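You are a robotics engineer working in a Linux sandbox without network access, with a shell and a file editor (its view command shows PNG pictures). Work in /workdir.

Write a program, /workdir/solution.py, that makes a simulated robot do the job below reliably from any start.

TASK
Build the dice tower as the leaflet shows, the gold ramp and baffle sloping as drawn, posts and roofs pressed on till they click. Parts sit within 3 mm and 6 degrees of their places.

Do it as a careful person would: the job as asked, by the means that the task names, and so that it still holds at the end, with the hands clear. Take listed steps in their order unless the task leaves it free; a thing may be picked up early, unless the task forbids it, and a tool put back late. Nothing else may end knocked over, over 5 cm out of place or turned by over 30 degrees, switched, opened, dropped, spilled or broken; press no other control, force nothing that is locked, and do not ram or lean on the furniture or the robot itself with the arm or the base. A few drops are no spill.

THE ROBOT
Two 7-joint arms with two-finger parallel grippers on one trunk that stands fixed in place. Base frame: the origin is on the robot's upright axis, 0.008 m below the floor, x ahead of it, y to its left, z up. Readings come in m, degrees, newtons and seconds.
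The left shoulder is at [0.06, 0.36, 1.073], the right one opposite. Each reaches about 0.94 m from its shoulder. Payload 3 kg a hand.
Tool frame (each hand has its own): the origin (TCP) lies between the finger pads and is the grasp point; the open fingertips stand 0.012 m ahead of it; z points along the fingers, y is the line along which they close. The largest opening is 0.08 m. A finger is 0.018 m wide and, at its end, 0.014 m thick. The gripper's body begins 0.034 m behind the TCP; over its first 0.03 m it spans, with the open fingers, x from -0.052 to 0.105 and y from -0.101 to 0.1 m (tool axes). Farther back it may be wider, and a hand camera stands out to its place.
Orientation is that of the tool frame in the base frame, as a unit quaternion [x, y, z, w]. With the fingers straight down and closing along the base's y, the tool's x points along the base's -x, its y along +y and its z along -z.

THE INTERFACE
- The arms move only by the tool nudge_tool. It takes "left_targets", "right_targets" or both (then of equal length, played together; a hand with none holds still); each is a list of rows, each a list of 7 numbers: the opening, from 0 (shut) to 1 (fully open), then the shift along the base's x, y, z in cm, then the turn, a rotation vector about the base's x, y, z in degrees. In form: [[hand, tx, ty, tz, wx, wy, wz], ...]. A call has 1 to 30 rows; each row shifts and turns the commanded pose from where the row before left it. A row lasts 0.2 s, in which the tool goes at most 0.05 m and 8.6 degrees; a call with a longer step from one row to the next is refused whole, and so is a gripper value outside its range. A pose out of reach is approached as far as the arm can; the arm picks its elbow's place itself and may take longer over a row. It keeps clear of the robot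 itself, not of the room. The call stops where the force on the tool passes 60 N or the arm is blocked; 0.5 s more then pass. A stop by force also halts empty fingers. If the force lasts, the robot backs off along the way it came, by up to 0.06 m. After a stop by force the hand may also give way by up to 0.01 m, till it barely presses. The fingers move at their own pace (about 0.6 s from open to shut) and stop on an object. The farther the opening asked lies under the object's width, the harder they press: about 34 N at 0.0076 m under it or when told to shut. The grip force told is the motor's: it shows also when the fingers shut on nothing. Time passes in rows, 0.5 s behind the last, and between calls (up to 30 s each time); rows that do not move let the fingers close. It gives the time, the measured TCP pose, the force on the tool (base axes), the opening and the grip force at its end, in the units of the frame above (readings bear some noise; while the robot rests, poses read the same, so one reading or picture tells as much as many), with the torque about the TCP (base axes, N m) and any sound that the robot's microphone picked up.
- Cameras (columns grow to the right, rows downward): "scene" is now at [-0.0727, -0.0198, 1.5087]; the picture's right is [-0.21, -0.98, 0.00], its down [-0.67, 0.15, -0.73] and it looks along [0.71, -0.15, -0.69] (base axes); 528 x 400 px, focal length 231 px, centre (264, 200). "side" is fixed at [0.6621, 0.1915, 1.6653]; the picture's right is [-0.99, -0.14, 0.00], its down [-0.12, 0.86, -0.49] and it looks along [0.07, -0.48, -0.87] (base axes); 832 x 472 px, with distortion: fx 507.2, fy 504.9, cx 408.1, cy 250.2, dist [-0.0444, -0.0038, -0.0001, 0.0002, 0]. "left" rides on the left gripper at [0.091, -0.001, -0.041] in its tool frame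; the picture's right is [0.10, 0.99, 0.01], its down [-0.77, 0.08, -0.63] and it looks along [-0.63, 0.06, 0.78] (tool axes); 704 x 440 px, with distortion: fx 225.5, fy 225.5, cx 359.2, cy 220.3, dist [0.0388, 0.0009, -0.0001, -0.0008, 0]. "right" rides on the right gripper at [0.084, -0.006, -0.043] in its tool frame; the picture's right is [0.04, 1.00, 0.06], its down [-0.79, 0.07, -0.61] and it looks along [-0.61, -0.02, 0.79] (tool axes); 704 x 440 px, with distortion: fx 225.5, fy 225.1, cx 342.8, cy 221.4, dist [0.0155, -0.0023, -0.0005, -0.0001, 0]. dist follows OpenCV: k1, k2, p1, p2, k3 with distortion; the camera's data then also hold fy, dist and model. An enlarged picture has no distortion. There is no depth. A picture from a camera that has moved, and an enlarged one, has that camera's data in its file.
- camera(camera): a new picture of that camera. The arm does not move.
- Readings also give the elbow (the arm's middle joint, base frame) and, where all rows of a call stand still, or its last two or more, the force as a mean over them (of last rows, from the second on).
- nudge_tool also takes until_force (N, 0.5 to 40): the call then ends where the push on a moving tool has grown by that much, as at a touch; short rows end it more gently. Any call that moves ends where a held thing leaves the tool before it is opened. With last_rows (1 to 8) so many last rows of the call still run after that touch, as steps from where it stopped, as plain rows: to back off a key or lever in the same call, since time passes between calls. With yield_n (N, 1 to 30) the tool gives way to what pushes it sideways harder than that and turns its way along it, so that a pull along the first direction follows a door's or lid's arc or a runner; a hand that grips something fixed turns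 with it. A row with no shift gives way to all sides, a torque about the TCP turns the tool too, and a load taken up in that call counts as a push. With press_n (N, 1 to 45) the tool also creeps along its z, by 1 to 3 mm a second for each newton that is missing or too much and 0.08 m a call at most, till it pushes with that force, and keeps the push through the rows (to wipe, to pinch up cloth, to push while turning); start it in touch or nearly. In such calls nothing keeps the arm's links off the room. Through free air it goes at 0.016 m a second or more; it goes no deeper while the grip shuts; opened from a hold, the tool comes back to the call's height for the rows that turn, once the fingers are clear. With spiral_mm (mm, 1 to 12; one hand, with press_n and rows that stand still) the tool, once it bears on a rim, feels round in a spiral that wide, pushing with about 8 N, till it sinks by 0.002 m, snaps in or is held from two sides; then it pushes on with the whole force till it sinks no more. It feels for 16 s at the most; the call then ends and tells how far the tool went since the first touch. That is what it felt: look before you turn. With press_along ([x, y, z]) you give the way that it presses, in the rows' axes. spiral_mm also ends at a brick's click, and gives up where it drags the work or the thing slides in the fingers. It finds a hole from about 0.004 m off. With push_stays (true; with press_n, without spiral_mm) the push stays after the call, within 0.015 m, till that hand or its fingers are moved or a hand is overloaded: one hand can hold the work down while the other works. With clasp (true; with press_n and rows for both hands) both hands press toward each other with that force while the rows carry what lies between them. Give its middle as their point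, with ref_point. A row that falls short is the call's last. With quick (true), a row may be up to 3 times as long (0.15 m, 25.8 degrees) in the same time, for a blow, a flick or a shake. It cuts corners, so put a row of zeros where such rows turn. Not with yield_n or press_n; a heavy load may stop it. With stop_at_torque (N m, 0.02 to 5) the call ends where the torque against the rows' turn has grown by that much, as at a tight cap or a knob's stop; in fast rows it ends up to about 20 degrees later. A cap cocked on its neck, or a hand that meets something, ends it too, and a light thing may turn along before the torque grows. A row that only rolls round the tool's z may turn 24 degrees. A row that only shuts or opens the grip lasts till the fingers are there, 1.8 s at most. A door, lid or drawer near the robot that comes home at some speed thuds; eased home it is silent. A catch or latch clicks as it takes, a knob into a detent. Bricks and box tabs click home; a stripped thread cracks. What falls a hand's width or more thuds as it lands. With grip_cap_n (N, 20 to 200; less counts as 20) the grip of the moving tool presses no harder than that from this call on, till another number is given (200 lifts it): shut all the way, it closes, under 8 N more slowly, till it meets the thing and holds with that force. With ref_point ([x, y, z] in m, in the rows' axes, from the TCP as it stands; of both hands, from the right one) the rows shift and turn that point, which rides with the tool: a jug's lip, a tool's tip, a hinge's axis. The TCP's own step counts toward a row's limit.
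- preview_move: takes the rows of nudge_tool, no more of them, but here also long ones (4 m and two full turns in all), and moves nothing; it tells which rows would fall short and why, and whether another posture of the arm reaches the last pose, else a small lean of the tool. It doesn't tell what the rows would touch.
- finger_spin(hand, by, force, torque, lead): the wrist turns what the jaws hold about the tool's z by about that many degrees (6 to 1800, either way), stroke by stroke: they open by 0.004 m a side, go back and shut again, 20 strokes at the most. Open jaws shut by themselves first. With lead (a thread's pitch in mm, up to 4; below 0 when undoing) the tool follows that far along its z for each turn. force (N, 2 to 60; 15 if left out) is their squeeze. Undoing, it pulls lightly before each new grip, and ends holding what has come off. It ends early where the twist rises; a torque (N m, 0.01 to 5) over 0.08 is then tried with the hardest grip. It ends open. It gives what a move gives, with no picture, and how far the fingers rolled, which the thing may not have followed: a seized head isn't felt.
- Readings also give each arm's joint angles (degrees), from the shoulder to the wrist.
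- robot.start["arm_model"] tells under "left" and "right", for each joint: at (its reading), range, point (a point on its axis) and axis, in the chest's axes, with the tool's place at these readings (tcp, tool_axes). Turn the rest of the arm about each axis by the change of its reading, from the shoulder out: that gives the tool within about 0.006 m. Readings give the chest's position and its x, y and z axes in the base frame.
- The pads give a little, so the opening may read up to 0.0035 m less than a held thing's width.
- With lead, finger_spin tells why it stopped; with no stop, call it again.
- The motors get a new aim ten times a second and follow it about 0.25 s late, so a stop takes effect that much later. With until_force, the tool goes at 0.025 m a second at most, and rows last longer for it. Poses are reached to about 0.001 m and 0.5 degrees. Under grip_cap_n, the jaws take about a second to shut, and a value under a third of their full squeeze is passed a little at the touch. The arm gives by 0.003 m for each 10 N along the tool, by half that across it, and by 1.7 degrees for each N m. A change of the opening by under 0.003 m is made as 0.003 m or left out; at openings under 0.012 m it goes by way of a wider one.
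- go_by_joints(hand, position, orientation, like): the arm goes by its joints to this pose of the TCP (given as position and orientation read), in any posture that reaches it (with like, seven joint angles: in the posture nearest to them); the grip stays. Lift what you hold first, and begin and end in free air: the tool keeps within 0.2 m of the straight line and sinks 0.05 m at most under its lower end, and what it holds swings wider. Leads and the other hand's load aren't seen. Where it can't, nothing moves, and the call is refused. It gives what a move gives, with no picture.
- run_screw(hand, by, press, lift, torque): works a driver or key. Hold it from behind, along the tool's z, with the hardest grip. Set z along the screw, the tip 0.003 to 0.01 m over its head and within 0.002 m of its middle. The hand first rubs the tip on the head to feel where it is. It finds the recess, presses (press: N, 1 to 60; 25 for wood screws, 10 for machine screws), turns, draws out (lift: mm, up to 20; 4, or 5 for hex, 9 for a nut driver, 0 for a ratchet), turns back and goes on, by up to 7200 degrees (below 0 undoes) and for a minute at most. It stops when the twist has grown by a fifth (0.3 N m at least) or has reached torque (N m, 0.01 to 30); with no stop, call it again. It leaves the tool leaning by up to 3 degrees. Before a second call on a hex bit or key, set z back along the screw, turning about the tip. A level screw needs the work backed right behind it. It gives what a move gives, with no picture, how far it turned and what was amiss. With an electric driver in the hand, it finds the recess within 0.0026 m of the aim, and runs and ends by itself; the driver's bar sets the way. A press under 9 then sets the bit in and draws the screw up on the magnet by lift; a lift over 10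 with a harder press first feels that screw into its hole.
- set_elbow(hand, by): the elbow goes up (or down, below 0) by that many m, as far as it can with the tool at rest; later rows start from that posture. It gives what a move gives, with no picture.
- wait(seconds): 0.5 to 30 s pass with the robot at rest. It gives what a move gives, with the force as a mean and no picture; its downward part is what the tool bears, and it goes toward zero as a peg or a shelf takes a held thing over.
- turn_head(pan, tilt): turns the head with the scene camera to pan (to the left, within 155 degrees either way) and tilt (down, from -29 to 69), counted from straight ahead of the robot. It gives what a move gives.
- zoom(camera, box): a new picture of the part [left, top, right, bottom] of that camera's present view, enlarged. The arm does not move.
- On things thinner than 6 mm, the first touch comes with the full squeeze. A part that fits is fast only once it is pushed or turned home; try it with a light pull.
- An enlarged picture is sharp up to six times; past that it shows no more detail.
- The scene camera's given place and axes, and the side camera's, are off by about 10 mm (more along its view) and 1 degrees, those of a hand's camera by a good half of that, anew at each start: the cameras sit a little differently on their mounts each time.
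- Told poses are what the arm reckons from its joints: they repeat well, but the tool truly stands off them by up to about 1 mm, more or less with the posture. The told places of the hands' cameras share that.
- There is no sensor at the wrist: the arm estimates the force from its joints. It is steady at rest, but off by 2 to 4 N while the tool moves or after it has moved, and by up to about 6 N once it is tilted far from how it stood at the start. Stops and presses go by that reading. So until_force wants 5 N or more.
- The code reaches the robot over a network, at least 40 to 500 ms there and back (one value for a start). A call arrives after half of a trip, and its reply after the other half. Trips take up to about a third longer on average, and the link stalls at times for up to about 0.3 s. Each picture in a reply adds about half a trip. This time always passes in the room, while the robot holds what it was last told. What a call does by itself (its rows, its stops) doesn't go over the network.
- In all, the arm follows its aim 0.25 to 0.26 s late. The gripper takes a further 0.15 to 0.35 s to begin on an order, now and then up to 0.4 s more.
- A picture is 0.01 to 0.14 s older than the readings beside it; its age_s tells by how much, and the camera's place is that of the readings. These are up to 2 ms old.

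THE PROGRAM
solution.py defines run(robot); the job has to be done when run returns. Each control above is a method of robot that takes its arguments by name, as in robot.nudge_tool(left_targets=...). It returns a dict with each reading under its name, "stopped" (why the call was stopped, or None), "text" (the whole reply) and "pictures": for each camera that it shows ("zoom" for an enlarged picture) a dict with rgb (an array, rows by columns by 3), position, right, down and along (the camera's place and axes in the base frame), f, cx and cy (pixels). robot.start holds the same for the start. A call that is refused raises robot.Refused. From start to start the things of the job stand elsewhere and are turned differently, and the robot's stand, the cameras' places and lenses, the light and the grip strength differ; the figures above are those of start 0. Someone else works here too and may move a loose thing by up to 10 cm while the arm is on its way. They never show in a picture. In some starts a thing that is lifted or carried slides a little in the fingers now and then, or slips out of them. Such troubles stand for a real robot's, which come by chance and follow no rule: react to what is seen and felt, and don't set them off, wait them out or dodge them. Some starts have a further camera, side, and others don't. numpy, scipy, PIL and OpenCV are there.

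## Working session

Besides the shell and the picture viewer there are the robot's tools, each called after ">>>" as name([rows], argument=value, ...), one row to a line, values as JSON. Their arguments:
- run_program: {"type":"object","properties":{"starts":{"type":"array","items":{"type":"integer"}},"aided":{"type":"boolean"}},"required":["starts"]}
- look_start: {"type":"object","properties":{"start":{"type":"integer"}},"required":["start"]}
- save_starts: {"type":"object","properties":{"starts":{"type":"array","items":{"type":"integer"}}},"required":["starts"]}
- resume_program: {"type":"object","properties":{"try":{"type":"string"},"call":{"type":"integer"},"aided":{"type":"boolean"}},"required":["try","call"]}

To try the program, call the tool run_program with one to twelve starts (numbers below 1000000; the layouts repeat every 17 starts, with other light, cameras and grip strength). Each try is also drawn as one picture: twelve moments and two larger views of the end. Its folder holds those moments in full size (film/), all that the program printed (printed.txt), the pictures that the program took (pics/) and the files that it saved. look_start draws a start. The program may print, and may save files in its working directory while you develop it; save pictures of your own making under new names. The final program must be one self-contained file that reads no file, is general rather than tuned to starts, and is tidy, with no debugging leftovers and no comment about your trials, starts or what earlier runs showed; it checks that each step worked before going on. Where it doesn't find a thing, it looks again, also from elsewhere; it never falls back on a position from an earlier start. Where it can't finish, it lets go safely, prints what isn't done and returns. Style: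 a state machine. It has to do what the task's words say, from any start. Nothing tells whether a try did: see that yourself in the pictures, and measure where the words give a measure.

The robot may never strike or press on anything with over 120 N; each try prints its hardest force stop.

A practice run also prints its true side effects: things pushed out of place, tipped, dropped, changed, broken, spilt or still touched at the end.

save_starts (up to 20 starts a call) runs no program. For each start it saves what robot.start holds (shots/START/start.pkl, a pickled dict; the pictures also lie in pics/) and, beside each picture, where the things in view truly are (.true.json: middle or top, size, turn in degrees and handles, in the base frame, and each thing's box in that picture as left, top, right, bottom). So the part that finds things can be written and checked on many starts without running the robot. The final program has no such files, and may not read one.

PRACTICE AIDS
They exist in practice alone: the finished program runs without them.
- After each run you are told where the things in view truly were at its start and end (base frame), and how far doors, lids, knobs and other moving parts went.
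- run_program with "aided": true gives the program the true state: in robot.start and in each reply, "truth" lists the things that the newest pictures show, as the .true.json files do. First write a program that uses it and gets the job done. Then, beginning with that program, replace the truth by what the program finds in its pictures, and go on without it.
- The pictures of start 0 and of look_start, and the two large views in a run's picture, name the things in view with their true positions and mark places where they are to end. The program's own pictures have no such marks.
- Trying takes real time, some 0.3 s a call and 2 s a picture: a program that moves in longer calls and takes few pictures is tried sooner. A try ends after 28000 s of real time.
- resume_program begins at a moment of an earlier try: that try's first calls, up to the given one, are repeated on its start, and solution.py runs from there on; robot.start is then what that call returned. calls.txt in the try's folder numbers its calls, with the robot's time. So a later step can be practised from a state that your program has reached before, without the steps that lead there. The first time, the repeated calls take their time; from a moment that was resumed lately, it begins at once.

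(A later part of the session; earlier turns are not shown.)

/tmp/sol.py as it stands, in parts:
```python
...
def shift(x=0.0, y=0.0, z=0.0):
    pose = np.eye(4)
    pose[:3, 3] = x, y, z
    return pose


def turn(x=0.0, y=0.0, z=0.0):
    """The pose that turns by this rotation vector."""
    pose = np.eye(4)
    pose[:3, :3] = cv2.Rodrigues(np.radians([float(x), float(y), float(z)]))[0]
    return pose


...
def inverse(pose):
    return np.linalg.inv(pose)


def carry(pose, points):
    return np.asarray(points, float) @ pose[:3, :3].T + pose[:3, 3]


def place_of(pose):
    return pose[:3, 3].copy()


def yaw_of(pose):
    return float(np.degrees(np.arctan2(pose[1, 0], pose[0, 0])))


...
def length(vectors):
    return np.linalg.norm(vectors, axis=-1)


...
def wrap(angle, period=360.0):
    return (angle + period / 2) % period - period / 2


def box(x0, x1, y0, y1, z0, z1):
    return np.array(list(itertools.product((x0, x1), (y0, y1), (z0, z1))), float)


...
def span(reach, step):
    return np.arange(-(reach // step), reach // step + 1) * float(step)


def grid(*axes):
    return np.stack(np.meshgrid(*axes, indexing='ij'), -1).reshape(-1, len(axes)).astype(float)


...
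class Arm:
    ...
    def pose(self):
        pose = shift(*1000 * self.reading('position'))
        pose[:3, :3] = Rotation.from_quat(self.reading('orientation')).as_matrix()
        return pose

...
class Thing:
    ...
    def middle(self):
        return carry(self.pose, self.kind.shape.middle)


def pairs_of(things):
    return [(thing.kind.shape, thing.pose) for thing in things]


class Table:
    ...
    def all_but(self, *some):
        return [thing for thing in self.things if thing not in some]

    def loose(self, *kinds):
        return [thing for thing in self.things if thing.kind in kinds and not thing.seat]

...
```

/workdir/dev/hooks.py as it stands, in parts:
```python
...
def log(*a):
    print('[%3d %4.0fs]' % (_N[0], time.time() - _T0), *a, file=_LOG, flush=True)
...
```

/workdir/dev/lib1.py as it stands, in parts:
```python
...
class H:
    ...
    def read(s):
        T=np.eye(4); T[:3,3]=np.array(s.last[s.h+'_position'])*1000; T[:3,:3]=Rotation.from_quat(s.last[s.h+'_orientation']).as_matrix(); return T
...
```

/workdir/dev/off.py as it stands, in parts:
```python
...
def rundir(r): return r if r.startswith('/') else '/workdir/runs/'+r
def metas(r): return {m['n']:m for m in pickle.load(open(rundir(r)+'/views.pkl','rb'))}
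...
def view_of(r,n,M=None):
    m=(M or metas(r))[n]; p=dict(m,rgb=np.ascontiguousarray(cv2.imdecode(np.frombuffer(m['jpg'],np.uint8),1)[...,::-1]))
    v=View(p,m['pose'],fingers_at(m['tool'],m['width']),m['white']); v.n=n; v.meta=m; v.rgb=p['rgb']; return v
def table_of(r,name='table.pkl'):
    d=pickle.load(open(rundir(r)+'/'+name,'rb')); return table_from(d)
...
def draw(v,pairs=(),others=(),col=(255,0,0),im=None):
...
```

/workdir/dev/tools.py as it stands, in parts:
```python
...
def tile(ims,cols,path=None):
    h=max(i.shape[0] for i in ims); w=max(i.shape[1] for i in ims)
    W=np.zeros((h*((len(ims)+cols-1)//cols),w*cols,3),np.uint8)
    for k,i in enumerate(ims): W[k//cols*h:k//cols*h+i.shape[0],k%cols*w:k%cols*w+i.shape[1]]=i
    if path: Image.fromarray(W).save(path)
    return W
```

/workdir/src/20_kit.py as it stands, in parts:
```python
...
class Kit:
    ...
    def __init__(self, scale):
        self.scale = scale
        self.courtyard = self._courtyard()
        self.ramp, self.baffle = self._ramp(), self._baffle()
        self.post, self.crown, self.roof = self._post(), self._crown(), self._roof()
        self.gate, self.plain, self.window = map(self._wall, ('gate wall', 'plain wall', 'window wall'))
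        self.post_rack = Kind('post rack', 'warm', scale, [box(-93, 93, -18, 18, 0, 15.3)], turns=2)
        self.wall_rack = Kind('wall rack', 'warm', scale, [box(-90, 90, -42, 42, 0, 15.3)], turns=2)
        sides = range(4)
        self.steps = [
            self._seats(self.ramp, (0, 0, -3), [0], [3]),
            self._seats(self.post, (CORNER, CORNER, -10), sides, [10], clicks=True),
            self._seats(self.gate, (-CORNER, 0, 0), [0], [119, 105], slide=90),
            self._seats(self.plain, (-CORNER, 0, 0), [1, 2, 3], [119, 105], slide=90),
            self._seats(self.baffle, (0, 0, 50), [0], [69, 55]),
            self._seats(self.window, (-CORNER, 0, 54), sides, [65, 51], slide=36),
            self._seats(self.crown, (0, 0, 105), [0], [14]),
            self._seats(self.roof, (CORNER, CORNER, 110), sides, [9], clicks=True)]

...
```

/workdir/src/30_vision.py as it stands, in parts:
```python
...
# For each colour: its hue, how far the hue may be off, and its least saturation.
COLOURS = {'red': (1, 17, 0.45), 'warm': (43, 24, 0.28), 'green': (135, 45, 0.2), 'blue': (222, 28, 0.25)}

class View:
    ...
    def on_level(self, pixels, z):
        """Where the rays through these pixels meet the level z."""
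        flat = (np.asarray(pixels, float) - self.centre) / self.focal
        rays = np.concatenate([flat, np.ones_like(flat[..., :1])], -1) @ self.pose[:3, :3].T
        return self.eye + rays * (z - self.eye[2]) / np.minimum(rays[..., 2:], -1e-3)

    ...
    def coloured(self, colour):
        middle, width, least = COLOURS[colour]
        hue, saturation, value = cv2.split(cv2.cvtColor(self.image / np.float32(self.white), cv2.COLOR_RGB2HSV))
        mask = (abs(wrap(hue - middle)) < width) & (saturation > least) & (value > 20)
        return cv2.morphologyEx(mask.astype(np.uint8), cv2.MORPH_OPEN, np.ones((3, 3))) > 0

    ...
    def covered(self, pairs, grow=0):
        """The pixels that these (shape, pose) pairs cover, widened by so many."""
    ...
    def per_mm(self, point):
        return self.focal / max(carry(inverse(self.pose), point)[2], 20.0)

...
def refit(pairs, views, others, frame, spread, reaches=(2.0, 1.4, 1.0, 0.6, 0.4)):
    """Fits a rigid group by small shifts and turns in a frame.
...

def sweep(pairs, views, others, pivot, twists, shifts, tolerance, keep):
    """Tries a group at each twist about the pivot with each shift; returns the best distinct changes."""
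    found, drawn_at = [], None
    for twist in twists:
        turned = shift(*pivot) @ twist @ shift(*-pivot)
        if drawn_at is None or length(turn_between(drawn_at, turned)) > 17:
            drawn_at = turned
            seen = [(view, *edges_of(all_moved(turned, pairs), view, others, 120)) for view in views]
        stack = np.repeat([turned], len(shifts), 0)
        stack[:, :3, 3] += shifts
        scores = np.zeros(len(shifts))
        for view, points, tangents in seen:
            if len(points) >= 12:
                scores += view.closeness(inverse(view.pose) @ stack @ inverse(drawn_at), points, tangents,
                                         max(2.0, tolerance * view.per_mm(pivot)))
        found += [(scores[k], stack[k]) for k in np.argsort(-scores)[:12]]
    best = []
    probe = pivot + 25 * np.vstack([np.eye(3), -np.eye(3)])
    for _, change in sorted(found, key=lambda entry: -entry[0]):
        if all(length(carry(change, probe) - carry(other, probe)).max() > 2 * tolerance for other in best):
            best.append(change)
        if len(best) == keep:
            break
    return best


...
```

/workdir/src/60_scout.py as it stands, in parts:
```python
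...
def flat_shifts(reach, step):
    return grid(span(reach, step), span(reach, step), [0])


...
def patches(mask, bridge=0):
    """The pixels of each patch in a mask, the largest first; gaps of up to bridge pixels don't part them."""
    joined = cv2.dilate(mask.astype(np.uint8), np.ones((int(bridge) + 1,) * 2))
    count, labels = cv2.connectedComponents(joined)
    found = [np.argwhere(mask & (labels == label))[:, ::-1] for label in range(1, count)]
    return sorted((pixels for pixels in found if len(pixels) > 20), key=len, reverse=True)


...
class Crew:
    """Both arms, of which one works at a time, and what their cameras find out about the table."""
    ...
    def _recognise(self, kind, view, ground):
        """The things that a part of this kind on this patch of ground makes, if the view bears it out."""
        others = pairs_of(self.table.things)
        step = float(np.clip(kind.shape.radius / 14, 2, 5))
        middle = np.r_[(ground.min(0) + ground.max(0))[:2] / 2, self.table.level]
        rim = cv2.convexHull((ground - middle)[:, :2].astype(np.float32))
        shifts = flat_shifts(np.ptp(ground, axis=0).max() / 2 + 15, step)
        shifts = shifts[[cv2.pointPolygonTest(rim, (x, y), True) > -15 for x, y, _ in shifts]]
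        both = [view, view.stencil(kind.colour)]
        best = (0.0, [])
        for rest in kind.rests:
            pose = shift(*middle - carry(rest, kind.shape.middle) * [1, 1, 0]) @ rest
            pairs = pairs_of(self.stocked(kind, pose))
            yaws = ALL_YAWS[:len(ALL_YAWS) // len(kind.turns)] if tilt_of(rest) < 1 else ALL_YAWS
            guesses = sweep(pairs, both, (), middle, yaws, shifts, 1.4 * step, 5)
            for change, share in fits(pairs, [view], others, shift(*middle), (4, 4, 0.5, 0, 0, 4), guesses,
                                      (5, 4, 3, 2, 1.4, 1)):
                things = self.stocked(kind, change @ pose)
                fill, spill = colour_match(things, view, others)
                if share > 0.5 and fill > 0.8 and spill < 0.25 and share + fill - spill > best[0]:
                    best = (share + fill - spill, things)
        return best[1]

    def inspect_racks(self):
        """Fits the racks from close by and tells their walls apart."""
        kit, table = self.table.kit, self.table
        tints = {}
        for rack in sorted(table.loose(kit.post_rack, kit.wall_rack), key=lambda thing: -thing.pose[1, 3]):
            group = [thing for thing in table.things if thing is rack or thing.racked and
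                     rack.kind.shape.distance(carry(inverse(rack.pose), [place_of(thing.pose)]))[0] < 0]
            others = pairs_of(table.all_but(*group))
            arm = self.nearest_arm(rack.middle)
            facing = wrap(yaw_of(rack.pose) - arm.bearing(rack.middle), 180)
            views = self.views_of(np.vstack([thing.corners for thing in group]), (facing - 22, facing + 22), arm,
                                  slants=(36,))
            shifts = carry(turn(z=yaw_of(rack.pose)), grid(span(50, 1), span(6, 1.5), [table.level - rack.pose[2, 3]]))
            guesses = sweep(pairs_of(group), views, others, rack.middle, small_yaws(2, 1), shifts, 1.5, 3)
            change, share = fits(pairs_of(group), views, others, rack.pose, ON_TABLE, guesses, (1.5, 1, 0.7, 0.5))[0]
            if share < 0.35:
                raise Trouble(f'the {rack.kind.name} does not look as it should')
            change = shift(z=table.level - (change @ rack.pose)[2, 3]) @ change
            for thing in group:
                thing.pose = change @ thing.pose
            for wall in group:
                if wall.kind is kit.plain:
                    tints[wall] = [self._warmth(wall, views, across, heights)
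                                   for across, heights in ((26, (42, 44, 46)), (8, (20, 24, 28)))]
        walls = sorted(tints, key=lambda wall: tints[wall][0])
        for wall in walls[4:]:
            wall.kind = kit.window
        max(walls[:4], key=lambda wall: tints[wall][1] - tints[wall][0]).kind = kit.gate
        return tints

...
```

View /workdir/v/a.png

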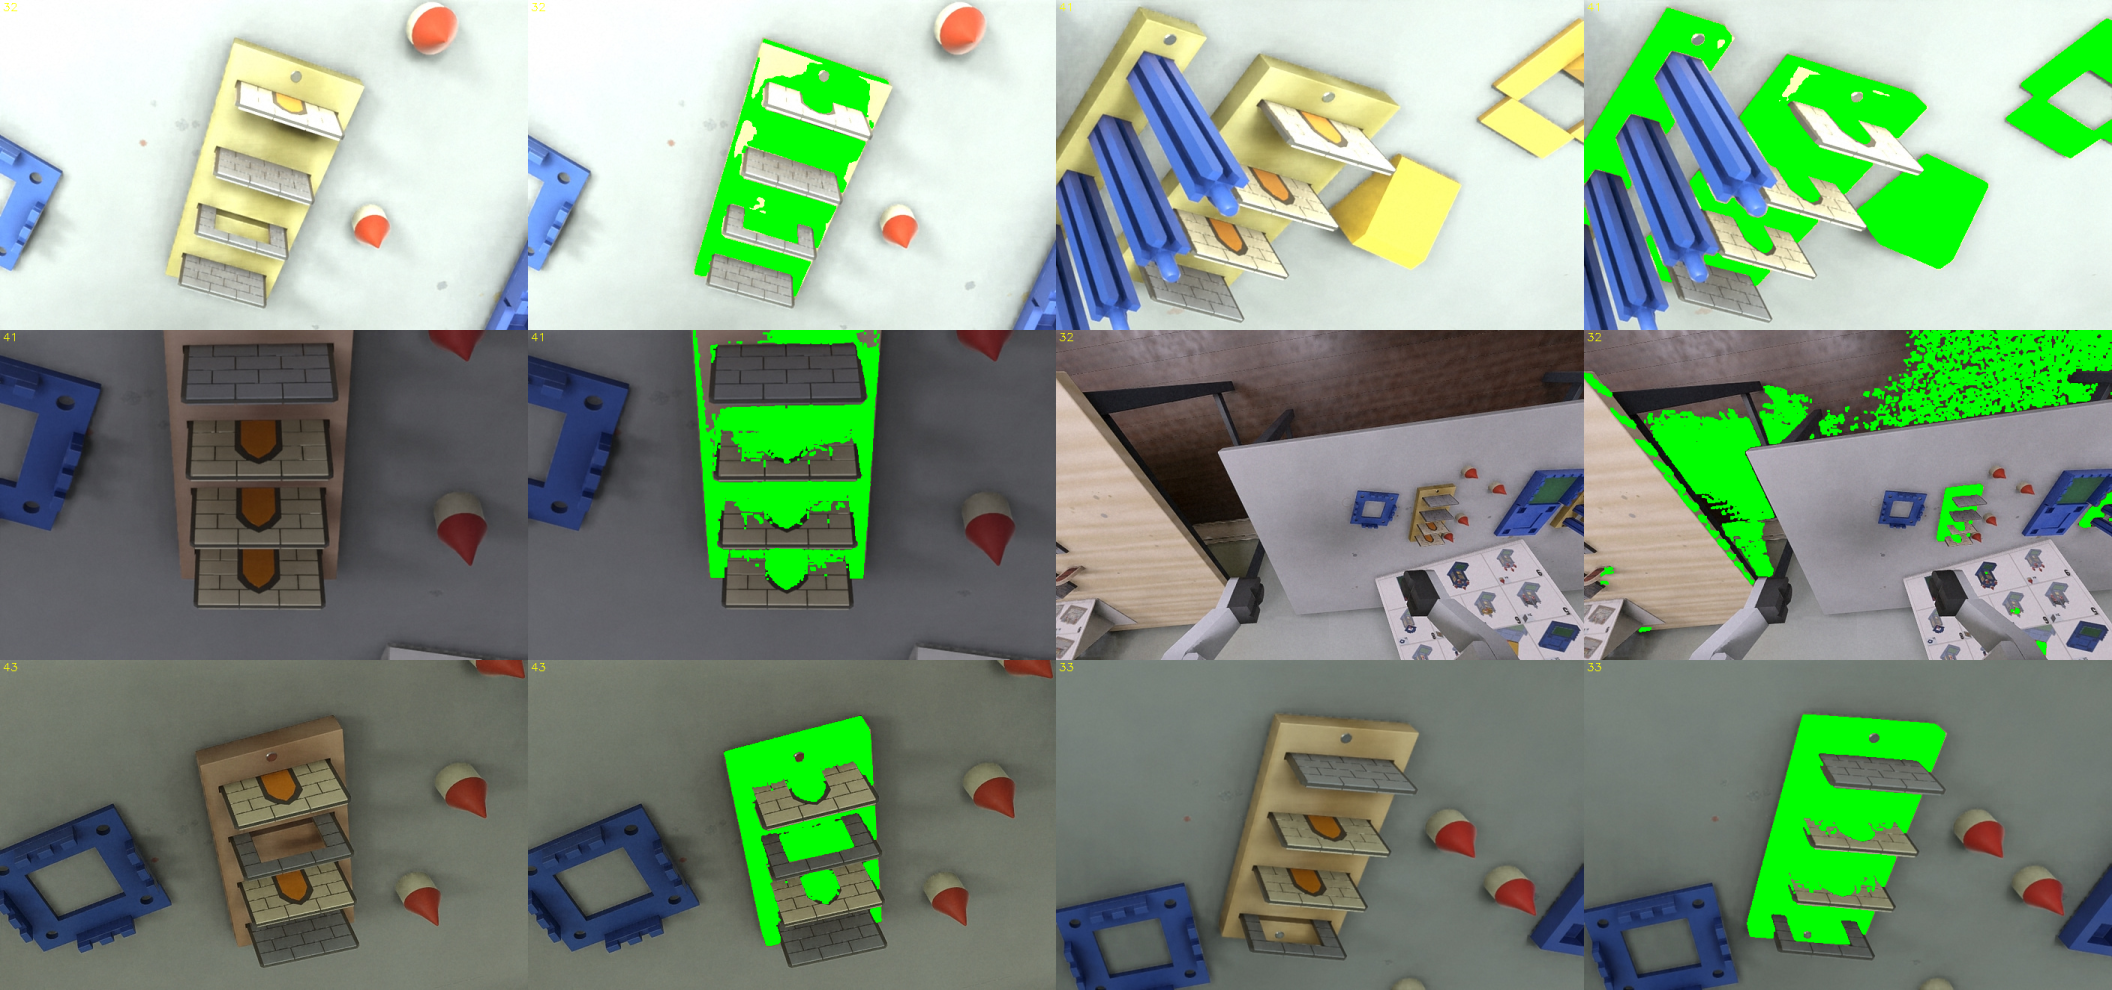

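```bash
cd /workdir && cat > /tmp/a.py <<'EOF'
exec(open('/workdir/dev/off.py').read())
ims=[]
for s in [3,11,7]:
    r='013_start%d'%s; M=metas(r); t=table_of(r); ns=list(M)[-7:-1]
    for n in ns[1:5:3]+[ns[2]]:
        v=view_of(r,n,M); ims.append(draw(v,pairs_of([x for x in t.things if 'rack' in x.kind.name or x.racked])))
tile(ims,3,'/workdir/v/a.png')
EOF
python3 /tmp/a.py; sed -n 1,200p dev/meas.py | head -70
```

```text
import sys; sys.path.insert(0,'/workdir/dev')
from tools import *
globals().update(load_src(30))
from scipy.spatial import cKDTree
np.set_printoptions(suppress=True,precision=2,linewidth=200)
def draw(view,items,rgb=None,k=1,others=()):
    im=np.clip(view.image,0,255).astype(np.uint8) if rgb is None else rgb.copy()
    im=cv2.resize(im,None,fx=k,fy=k,interpolation=cv2.INTER_CUBIC)
    for shape,pose in items:
        i=visible_edges(shape,pose,view,others)
        for u in (view.project(carry(pose,shape.points[i]))+.5)*k-.5:
            im[int(round(u[1])),int(round(u[0]))]=(255,0,0) 
            if k>1: cv2.circle(im,(int(round(u[0])),int(round(u[1]))),1,(255,0,0),-1)
    return im
def measure(build,par,free,groups,reaches=(3,2,1,.6,.4,.3),camfree=(0,0),posefree=(5,5,5,0,0,5,0),viewfree=(0.3,0.1),spacing=1.5,verbose=True):
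    """groups: list of dict(pics, D, pose, scale). Fits shape params + per-group pose/scale/hand-eye + per-view wobble."""
    par=dict(par)
    for g in groups:
        if 'views' not in g: g['views']=[View(p,told(p)@g['D']) for p in g['pics']]
        g.setdefault('wob',np.zeros((len(g['pics']),6))); g.setdefault('scale',1.)
    for reach in reaches:
        S=Shape(*build(**par),spacing=spacing); dP=[]
        for k in free:
            q=dict(par); q[k]+=.004; S2=Shape(*build(**q),spacing=spacing); d,i=cKDTree(S2.points).query(S.points)
            dP.append(np.where(d[:,None]<.03,(S2.points[i]-S.points)/.004,0))
        n=len(free)+sum(13+6*len(g['pics']) for g in groups)
        sig=np.zeros(n); cur=np.zeros(n); sig[:len(free)]=1; o=len(free); J=[];E=[];W=[];SP=[]
        for g in groups:
            sig[o:o+7]=g.get('posefree',posefree); sig[o+7:o+10]=camfree[0]; sig[o+10:o+13]=camfree[1]; g['o']=o
            for vi,(p,v) in enumerate(zip(g['pics'],g['views'])):
                w=g['wob'][vi]; oo=o+13+6*vi; sig[oo:oo+3]=viewfree[0]; sig[oo+3:oo+6]=viewfree[1]; cur[oo:oo+6]=w
                def cam(x):
                    c=place_of(g['pose']); ww=w+x[13:19]
                    return shift(*(c+ww[:3]))@turn(*ww[3:])@shift(*-c)@told(p)@g['D']@shift(*x[7:10])@turn(*x[10:13])
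                def obj(x): return shift(*x[:3])@g['pose']@turn(*x[3:6])@np.diag([g['scale']+x[6]/100]*3+[1])
                z=np.zeros(19); v.pose=cam(z); T=inverse(cam(z))@obj(z)
                i=visible_edges(S,obj(z),v,g['others'](p) if 'others' in g else ())
                if 'keep' in g: i=i[g['keep'](S.points[i])]
                if len(i)<3: continue
                px,nm=pixels_and_normals(v,T,S.points[i],S.tangents[i]); span=max(2,reach*v.focal/carry(T,S.points[i])[:,2].mean())
                off,found=v.edges_near(px,nm,span); j=np.zeros((len(i),n))
                for k in range(len(free)): j[:,k]=((v.flatten(carry(T,S.points[i]+.01*dP[k][i]))-px)*nm).sum(1)*100
                for k in range(19):
                    x=z.copy(); x[k]=.01
                    j[:,o+k if k<13 else oo+k-13]=((v.flatten(carry(inverse(cam(x))@obj(x),S.points[i]))-px)*nm).sum(1)*100
                J.append(j/span);E.append(off/span);W.append(found);SP.append(np.full(len(i),span))
            o+=13+6*len(g['pics'])
        J=np.vstack(J);E=np.concatenate(E);F=np.concatenate(W);SP=np.concatenate(SP); fr=sig>0; J=J[:,fr]; st=np.zeros(fr.sum())
        for width in (.8,.5,.35,.3):
            w=8*F/(1+((E-J@st)/width)**2)**2
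            st=np.linalg.solve((J.T*w)@J+np.diag(sig[fr]**-2.),(J.T*w)@E-cur[fr]/sig[fr]**2)
        x=np.zeros(n); x[fr]=st; r=((E-J@st)*SP)[F]
        for k,name in enumerate(free): par[name]+=x[k]
        for g in groups:
            o=g['o']; g['pose']=shift(*x[o:o+3])@g['pose']@turn(*x[o+3:o+6]); g['scale']+=x[o+6]/100; g['D']=g['D']@shift(*x[o+7:o+10])@turn(*x[o+10:o+13])
            g['wob']+=x[o+13:o+13+6*len(g['pics'])].reshape(-1,6)
    if verbose:
        print('found %.2f medabs %.2f'%(F.mean(),np.median(abs(r))),{k:round(float(v),2) for k,v in par.items()})
        for g in groups: print(' pose',place_of(g['pose']),'yaw %.2f tilt %.2f scale %.4f'%(yaw_of(g['pose']),tilt_of(g['pose']),g['scale']),'D',place_of(g['D']),turn_between(np.eye(4),g['D']),'wob rms',np.sqrt((g['wob']**2).mean(0)))
    return par
def show(build,par,g,idx,path='v/a.png',cols=2,k=1,spacing=1.5):
    S=Shape(*build(**par),scale=g.get('scale',1),spacing=spacing)
    tile([draw(g['views'][i] if 'views' in g else View(g['pics'][i],told(g['pics'][i])@g['D']),[(S,g['pose'])],g['pics'][i]['rgb'],k) for i in idx],cols,path)
def logs(run,tag): return [p for p in pickle.load(open(f'/workdir/runs/{run}/log.pkl','rb')) if p['tag']==tag]
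```

View /workdir/v/a.png

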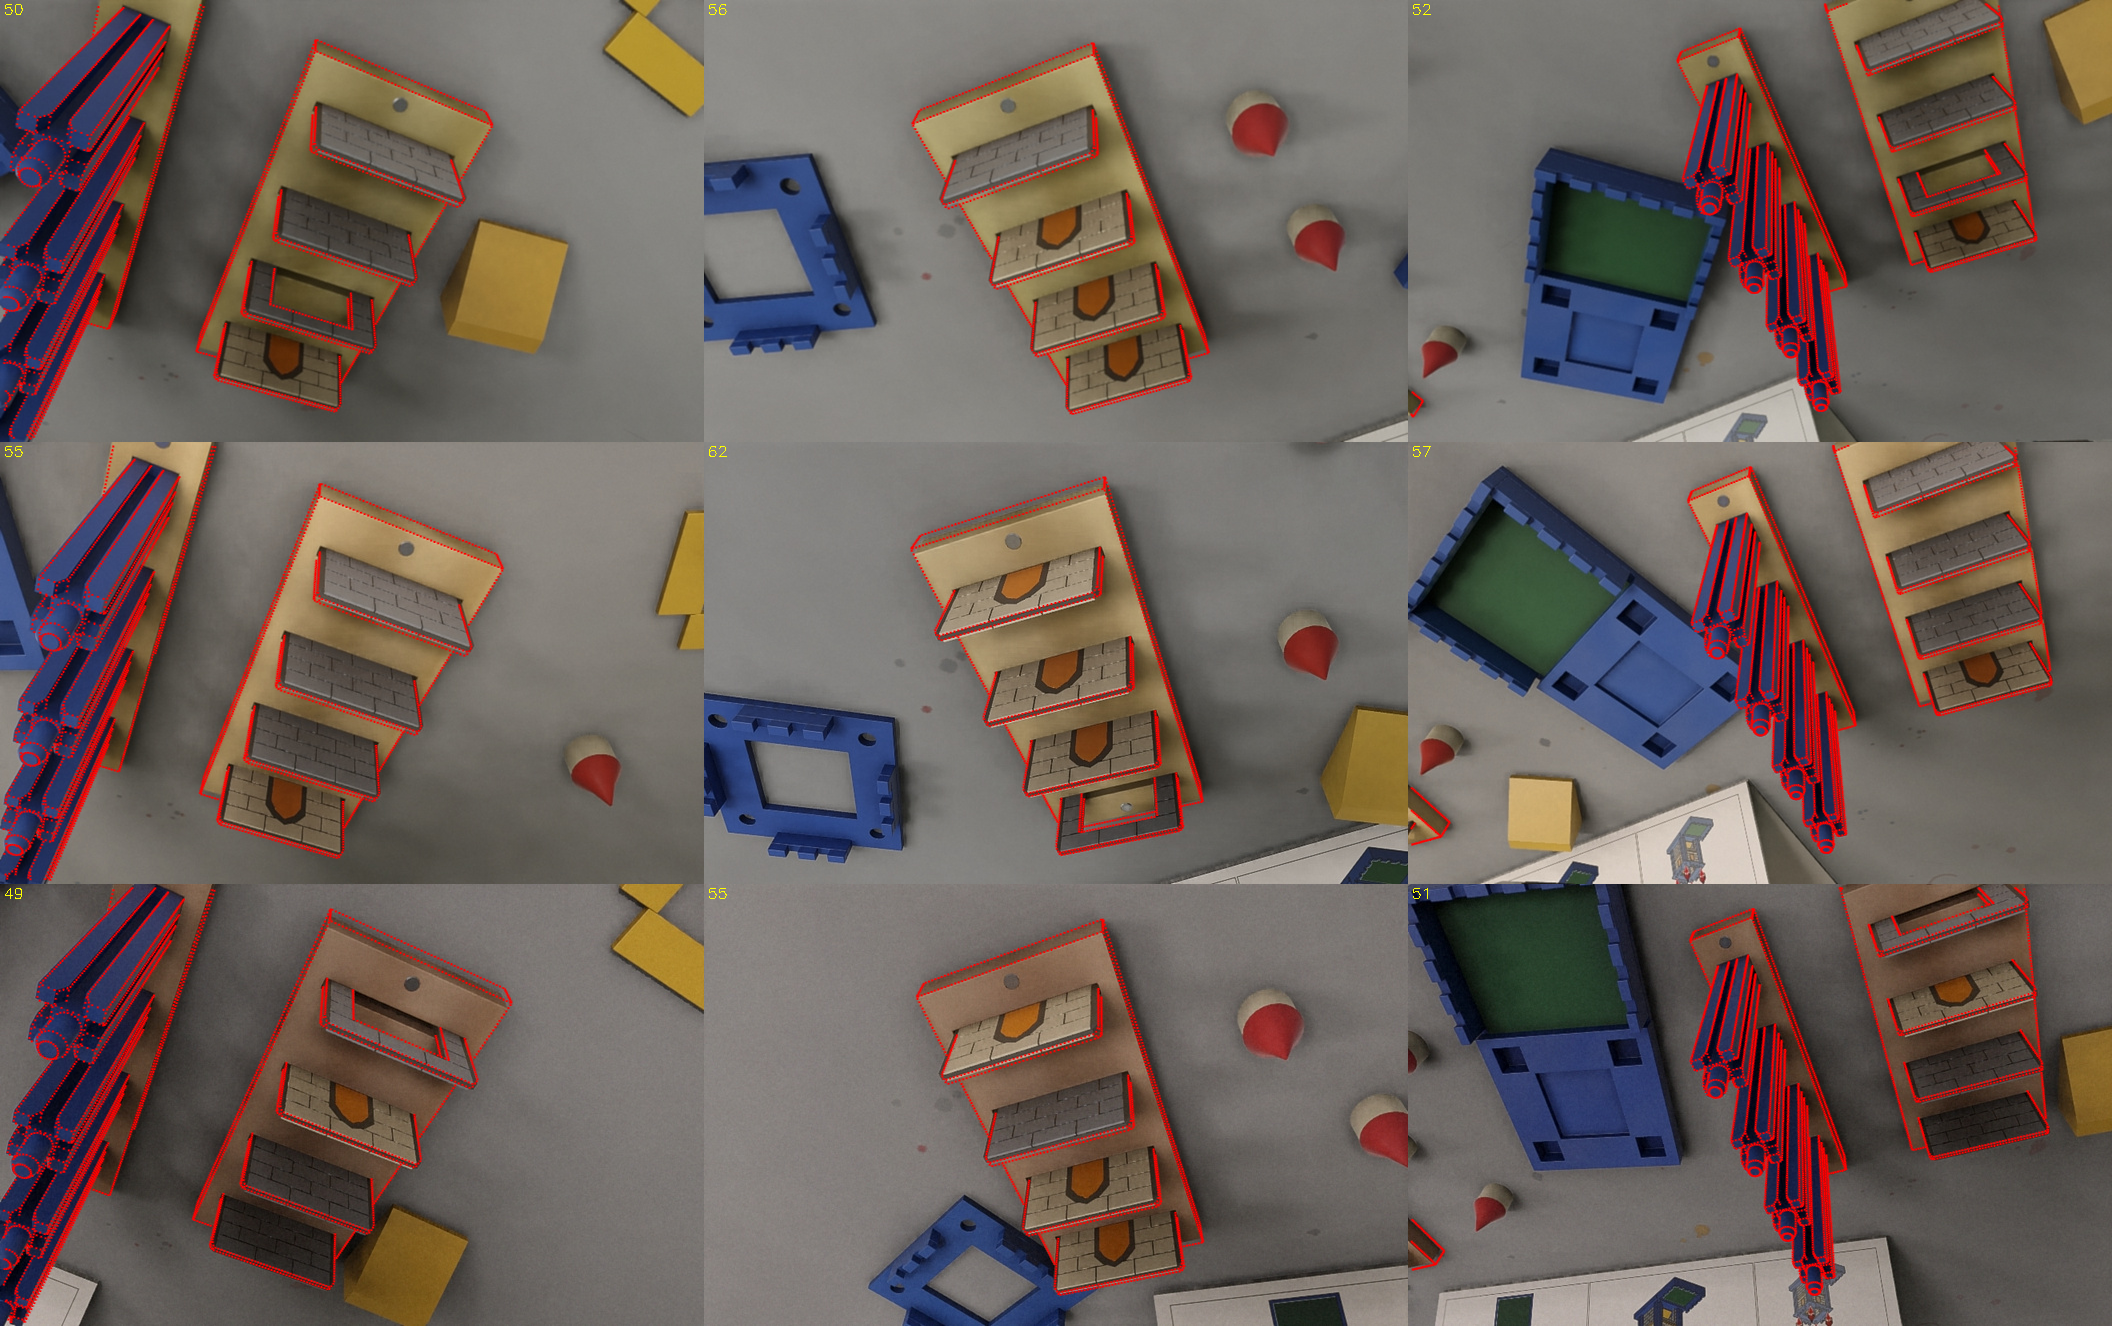

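```bash
cd /workdir && cat > /tmp/a.py <<'EOF'
exec(open('/workdir/dev/off.py').read())
for s in [3,11,7,5,12]:
    r='013_start%d'%s; M=metas(r); t=table_of(r); ns=list(M)[-7:-1]; k=t.kit
    racks=sorted(t.loose(k.post_rack,k.wall_rack),key=lambda x:-x.pose[1,3]); out=[]
    for i,rack in enumerate(racks):
        V=[view_of(r,n,M) for n in ns[2*i:2*i+2]]
        st=[x for x in t.things if x.racked and length(x.middle[:2]-rack.middle[:2])<70]
        F=shift(*place_of(rack.pose))@turn(z=wrap(yaw_of(rack.pose),180))
        c1,s1=refit(pairs_of(st),V,pairs_of(t.all_but(*st)),F,(3,3,2,0,0,2),(3,2,1.4,1,.6))
        c2,s2=refit(pairs_of([rack]),V,pairs_of(t.all_but(rack)),F,(3,3,2,0,0,2),(3,2,1.4,1,.6))
        out+=[rack.kind.name[:4],place_of(inverse(c1@F)@c2@F).round(1),round(s1,2),round(s2,2)]
    print(s,*out)
for s in [0,1,2,3,4,5,6,7,8,10,11,12]:
    r='013_start%d'%s; M=metas(r); t=table_of(r); k=t.kit; acc={}
    for n in list(M)[14:40]:
        v=view_of(r,n,M)
        if v.focal<350: continue
        hsv=cv2.cvtColor(v.image/np.float32(v.white),cv2.COLOR_RGB2HSV)
        for x in t.loose(k.post_rack,k.ramp,k.roof,k.crown):
            m=v.covered([(x.kind.painted,x.pose)])&~v.covered(pairs_of(t.all_but(x))+v.blockers,8); m=cv2.erode(m.astype(np.uint8),np.ones((11,11)))>0
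            acc.setdefault(x.kind.name,[]).append(hsv[m])
    o=''
    for n in sorted(acc):
        a=np.vstack(acc[n]); a[:,0]=wrap(a[:,0]-120)+120; p=np.percentile(a,[5,50,95],axis=0)
        o+=' | %s h%3d %3d %3d s%.2f %.2f v%3d'%(n[:4],*p[:,0],*p[:2,1],p[1,2])
    print('%2d'%s,o)
EOF
python3 /tmp/a.py
```

```text
3 wall [ 1.2  0.  -0.5] 0.69 0.8 post [-0.1 -0.   0.3] 0.85 0.77 wall [ 1.4  0.  -1.1] 0.8 0.73
11 wall [ 1.5 -0.1 -1.3] 0.71 0.82 post [-0.  -0.2 -0.1] 0.85 0.83 wall [ 1.7 -0.2  0.9] 0.83 0.75
7 wall [1.7 0.  0.8] 0.8 0.84 post [ 0.  -0.1  0.4] 0.82 0.77 wall [ 1.5  0.  -0.8] 0.79 0.79
5 wall [ 1.1 -0.4 -1.9] 0.74 0.74 post [-0.2 -0.2  0.2] 0.81 0.84 wall [ 1.3  0.1 -1.4] 0.71 0.8
12 wall [ 1.1 -0.4 -1.8] 0.77 0.74 post [-0.2 -0.2 -1.1] 0.85 0.86 wall [ 1.4  0.1 -1.4] 0.75 0.82
 0  | crow h216 221 225 s0.45 0.54 v255 | post h 49  51  53 s0.26 0.37 v224 | ramp h 43  48  56 s0.53 0.63 v256 | roof h 10  11  14 s0.38 0.68 v256
 1  | crow h222 224 226 s0.55 0.63 v119 | post h 40  42  44 s0.42 0.52 v113 | ramp h 41  42  44 s0.62 0.65 v137 | roof h  6   8   9 s0.70 0.78 v122
 2  | crow h223 225 228 s0.58 0.65 v 97 | post h 22  25  27 s0.30 0.38 v 90 | ramp h 42  44  45 s0.63 0.71 v115 | roof h  6   8   9 s0.67 0.75 v114
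 3  | crow h221 222 225 s0.54 0.65 v121 | post h 44  47  48 s0.35 0.43 v118 | ramp h 37  41  42 s0.55 0.64 v153 | roof h  0   1   2 s0.59 0.70 v138
 4  | crow h226 227 229 s0.53 0.61 v139 | post h 28  29  30 s0.37 0.43 v146 | ramp h 43  45  46 s0.60 0.69 v152 | roof h  0   3   4 s0.57 0.70 v144
 5  | crow h219 220 223 s0.53 0.63 v134 | post h 40  41  43 s0.32 0.41 v123 | ramp h 39  41  42 s0.57 0.61 v160 | roof h -1   0   0 s0.63 0.69 v137
 6  | crow h219 220 223 s0.58 0.66 v106 | post h 23  25  27 s0.37 0.43 v128 | ramp h 37  40  42 s0.53 0.61 v154 | roof h -3  -1   0 s0.62 0.70 v135
 7  | crow h220 222 225 s0.55 0.66 v105 | post h 25  27  29 s0.32 0.38 v103 | ramp h 39  41  43 s0.67 0.72 v124 | roof h -1   0   1 s0.56 0.69 v140
 8  | crow h224 226 228 s0.57 0.64 v116 | post h 32  34  35 s0.33 0.40 v149 | ramp h 42  43  45 s0.66 0.71 v156 | roof h  2   3   4 s0.64 0.76 v155
10  | crow h223 225 227 s0.52 0.61 v100 | post h 22  24  26 s0.26 0.32 v 94 | ramp h 43  44  45 s0.66 0.68 v131 | roof h -1   0   2 s0.60 0.67 v103
11  | crow h223 224 227 s0.56 0.65 v103 | post h 38  40  41 s0.29 0.38 v142 | ramp h 41  43  44 s0.41 0.67 v149 | roof h  2   4   4 s0.65 0.74 v128
12  | crow h222 223 225 s0.46 0.57 v133 | post h 38  39  41 s0.31 0.39 v114 | ramp h 44  46  48 s0.55 0.58 v155 | roof h  1   2   3 s0.60 0.72 v133
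```

```bash
cd /workdir && python3 - <<'EOF'
p='src/20_kit.py'; s=open(p).read()
s=s.replace("box(-90, 90, -42, 42, 0, 15.3)","box(-88, 88, -42, 42, 0, 15)").replace("box(-93, 93, -18, 18, 0, 15.3)","box(-93, 93, -18, 18, 0, 15)")
open(p,'w').write(s)
p='src/30_vision.py'; s=open(p).read()
s=s.replace("'red': (1, 17, 0.45), 'warm': (43, 24, 0.28)","'red': (2, 16, 0.45), 'warm': (42, 28, 0.2)")
s=s.replace('''def sweep(''','''def presence(pair, views, others):
    """The share of a thing's visible edges that the views show, give or take a little play."""
    return refit([pair], views, others, pair[1], (0.4, 0.4, 0.4, 0.6, 0.6, 0.3), (1.5, 1.0, 0.7))[1]


def least_presence(pairs, views, others):
    return min(presence(pair, views, [*pairs[:k], *pairs[k + 1:], *others]) for k, pair in enumerate(pairs))


def sweep(''')
open(p,'w').write(s)
p='src/60_scout.py'; s=open(p).read()
s=s.replace('''                if share > 0.5 and fill > 0.8 and spill < 0.25 and share + fill - spill > best[0]:
                    best = (share + fill - spill, things)
''','''                if share > 0.5 and fill > 0.75 and spill < 0.25:
                    least = least_presence(pairs_of(things), [view], others)
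                    if least > 0.4 and share + least + fill - spill > best[0]:
                        best = (share + least + fill - spill, things)
''')
s=s.replace("grid(span(50, 1), span(6, 1.5), [table.level - rack.pose[2, 3]])","grid(span(8, 1), span(8, 1), [table.level - rack.pose[2, 3]])")
s=s.replace("shifts = carry(turn(z=yaw_of(rack.pose)), grid(span(8, 1), span(8, 1), [table.level - rack.pose[2, 3]]))","shifts = flat_shifts(8, 1) + [0, 0, table.level - rack.pose[2, 3]]")
s=s.replace("walls = sorted(tints, key=lambda wall: tints[wall][0])","walls = sorted(tints, key=lambda wall: 2 * tints[wall][0] + tints[wall][1])")
s=s.replace("key=lambda wall: tints[wall][1] - tints[wall][0])","key=lambda wall: tints[wall][1])")
open(p,'w').write(s)
EOF
cat > /tmp/a.py <<'EOF'
exec(open('/workdir/dev/off.py').read())
import re
_lp=least_presence; _cm=colour_match; acc=[]
def least_presence(p,v,o):
    r=_lp(p,v,o); acc[-1]+=' least %.2f x %.0f'%(r,p[0][1][0,3]); return r
def colour_match(*a):
    r=_cm(*a); acc.append('f%.2f s%.2f'%r); return r
for s in map(int,sys.argv[1:]):
    r='013_start%d'%s; M=metas(r); t=table_of(r); k=t.kit; allthings=t.things
    crew=Crew.__new__(Crew); crew.table=t
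    for l in open(rundir(r)+'/log.txt'):
        m=re.search(r'recognise (wall rack|post rack) view (\d+) \[(.*?)\] share \[(\S+)',l)
        if m and float(m[4].strip(']'))>.45:
            v=view_of(r,int(m[2]),M); c=np.array(m[3].split(),float)
            t.things=allthings[:1]
            P=[v.on_level(p[::7],t.level+10) for p in patches(v.coloured('warm'),8*v.per_mm(c))[:4]]
            g=min(P,key=lambda g:length(g.mean(0)-c)); acc.clear(); t0=time.time()
            th=crew._recognise(k.wall_rack if m[1][0]=='w' else k.post_rack,v,g)
            print(s,m[1],m[2],th and place_of(th[0].pose).round(),[a for a in acc if 'least' in a],'%.1fs'%(time.time()-t0),flush=True)
EOF
(python3 /tmp/a.py 0 1 2 3 4 5 > /tmp/o1 & python3 /tmp/a.py 6 7 8 10 11 12 > /tmp/o2; wait); cat /tmp/o1 /tmp/o2
```

```text
0 wall rack 32 [ 679. -566.  748.] ['f0.95 s0.00 least 0.82 x 679', 'f0.92 s0.10 least 0.00 x 722'] 1.1s
0 wall rack 41 [ 793. -109.  748.] ['f0.95 s0.11 least 0.66 x 793'] 1.5s
0 post rack 42 [] [] 1.1s
1 wall rack 36 [ 804. -306.  733.] ['f0.99 s0.03 least 0.82 x 804'] 1.3s
1 wall rack 51 [758. 162. 734.] ['f0.97 s0.00 least 0.79 x 758'] 1.3s
1 post rack 52 [767.  61. 735.] ['f0.97 s0.21 least 0.80 x 767'] 1.1s
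2 wall rack 43 [ 839. -195.  736.] ['f0.97 s0.00 least 0.79 x 839'] 1.1s
2 post rack 51 [759. 166. 736.] ['f0.98 s0.22 least 0.80 x 759'] 1.1s
2 wall rack 56 [737. 264. 736.] ['f0.98 s0.00 least 0.79 x 737', 'f0.78 s0.23 least 0.06 x 778'] 1.2s
3 wall rack 33 [ 781. -423.  735.] ['f0.99 s0.00 least 0.80 x 781', 'f0.99 s0.00 least 0.80 x 781'] 1.2s
3 post rack 39 [791. -53. 736.] ['f0.98 s0.22 least 0.88 x 791', 'f0.98 s0.22 least 0.88 x 791'] 1.1s
3 wall rack 44 [793.  46. 735.] ['f0.99 s0.01 least 0.80 x 793', 'f0.99 s0.01 least 0.80 x 793'] 1.2s
4 wall rack 32 [ 651. -572.  733.] ['f0.99 s0.00 least 0.90 x 651', 'f0.92 s0.14 least 0.00 x 693'] 1.1s
4 wall rack 41 [ 767. -117.  732.] ['f0.97 s0.02 least 0.66 x 767', 'f0.91 s0.12 least 0.00 x 808'] 1.2s
4 post rack 42 [] [] 1.0s
5 wall rack 33 [ 727. -492.  751.] ['f0.98 s0.00 least 0.79 x 727', 'f0.83 s0.05 least 0.00 x 768'] 1.2s
5 post rack 41 [] [] 1.1s
5 wall rack 44 [792. -28. 750.] ['f0.98 s0.00 least 0.76 x 792', 'f0.84 s0.22 least 0.14 x 835'] 1.2s
5 post rack 51 [ 776. -125.  751.] ['f0.94 s0.01 least 0.88 x 776'] 1.0s
6 wall rack 33 [ 750. -446.  746.] ['f0.98 s0.00 least 0.81 x 750', 'f0.98 s0.00 least 0.81 x 750', 'f0.75 s0.05 least 0.00 x 793'] 1.2s
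6 post rack 40 [] [] 1.2s
6 wall rack 44 [796.  22. 746.] ['f0.98 s0.06 least 0.81 x 796', 'f0.98 s0.06 least 0.81 x 796'] 1.6s
6 post rack 47 [786. -78. 747.] ['f0.99 s0.00 least 0.48 x 786', 'f0.78 s0.01 least 0.49 x 778'] 1.0s
7 wall rack 32 [ 671. -551.  740.] ['f0.98 s0.00 least 0.78 x 671', 'f0.96 s0.06 least 0.05 x 710'] 1.1s
7 wall rack 40 [771. -91. 741.] ['f0.95 s0.17 least 0.71 x 771'] 1.3s
7 post rack 41 [] [] 1.1s
8 wall rack 33 [ 745. -420.  730.] ['f0.99 s0.00 least 0.81 x 745', 'f0.99 s0.00 least 0.81 x 745', 'f0.81 s0.06 least 0.00 x 787', 'f0.81 s0.06 least 0.00 x 787'] 1.2s
8 post rack 40 [] [] 1.1s
8 wall rack 44 [772.  49. 730.] ['f0.99 s0.00 least 0.81 x 772', 'f0.99 s0.00 least 0.81 x 772'] 1.2s
8 post rack 46 [766. -51. 731.] ['f0.98 s0.00 least 0.73 x 766', 'f0.98 s0.00 least 0.73 x 766'] 1.0s
10 wall rack 33 [ 816. -304.  735.] ['f0.97 s0.00 least 0.81 x 816', 'f0.77 s0.18 least 0.08 x 774'] 1.3s
10 wall rack 41 [ 815. -306.  735.] ['f0.99 s0.00 least 0.90 x 815'] 1.1s
10 wall rack 49 [770. 163. 735.] ['f0.95 s0.00 least 0.79 x 770'] 1.1s
10 wall rack 50 [ 816. -308.  734.] ['f0.96 s0.00 least 0.84 x 816'] 1.2s
10 post rack 51 [779.  62. 736.] ['f0.95 s0.20 least 0.82 x 779'] 1.1s
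10 wall rack 61 [770. 161. 736.] ['f0.98 s0.00 least 0.82 x 770'] 1.2s
10 post rack 62 [780.  61. 736.] ['f0.95 s0.00 least 0.90 x 780', 'f0.86 s0.19 least 0.16 x 786'] 1.2s
10 wall rack 68 [ 814. -306.  735.] ['f0.98 s0.00 least 0.79 x 814', 'f0.98 s0.20 least 0.00 x 773', 'f0.81 s0.05 least 0.00 x 856'] 1.2s
10 wall rack 71 [ 815. -307.  735.] ['f0.97 s0.00 least 0.78 x 815', 'f0.82 s0.04 least 0.00 x 854'] 1.1s
10 post rack 72 [] [] 1.1s
10 wall rack 75 [768. 162. 735.] ['f0.98 s0.00 least 0.78 x 768', 'f0.96 s0.17 least 0.00 x 728', 'f0.90 s0.07 least 0.00 x 809'] 1.1s
10 wall rack 76 [ 815. -309.  735.] ['f0.97 s0.00 least 0.78 x 815', 'f0.88 s0.09 least 0.00 x 856'] 1.1s
10 post rack 77 [] ['f0.94 s0.00 least 0.00 x 778'] 0.9s
10 wall rack 86 [769. 162. 737.] ['f0.98 s0.00 least 0.66 x 769', 'f0.91 s0.09 least 0.02 x 810'] 1.0s
10 post rack 87 [779.  62. 736.] ['f0.96 s0.01 least 0.88 x 779', 'f0.84 s0.06 least 0.07 x 738'] 1.1s
10 wall rack 90 [769. 160. 736.] ['f0.98 s0.13 least 0.71 x 769', 'f0.75 s0.24 least 0.00 x 728'] 1.1s
10 wall rack 94 [ 815. -305.  735.] ['f0.98 s0.00 least 0.77 x 815'] 1.1s
10 wall rack 99 [ 816. -307.  734.] ['f0.96 s0.00 least 0.79 x 816'] 1.2s
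10 wall rack 103 [770. 163. 735.] ['f0.96 s0.00 least 0.81 x 770'] 1.1s
10 wall rack 104 [ 816. -308.  734.] ['f0.96 s0.00 least 0.76 x 816'] 1.3s
10 post rack 105 [] ['f0.97 s0.00 least 0.00 x 779'] 0.8s
11 wall rack 33 [ 788. -367.  744.] ['f0.99 s0.00 least 0.82 x 788', 'f0.95 s0.00 least 0.76 x 787'] 1.2s
11 wall rack 45 [778. 102. 744.] ['f0.99 s0.00 least 0.83 x 778'] 1.2s
11 post rack 46 [780.   1. 746.] ['f0.98 s0.11 least 0.77 x 780'] 1.0s
12 wall rack 33 [ 771. -404.  736.] ['f0.98 s0.02 least 0.80 x 771', 'f0.98 s0.02 least 0.80 x 771', 'f0.75 s0.21 least 0.00 x 812', 'f0.75 s0.21 least 0.00 x 812'] 1.2s
12 post rack 43 [] [] 1.0s
12 wall rack 49 [783.  66. 735.] ['f0.98 s0.00 least 0.82 x 783', 'f0.98 s0.00 least 0.80 x 783'] 1.2s
```

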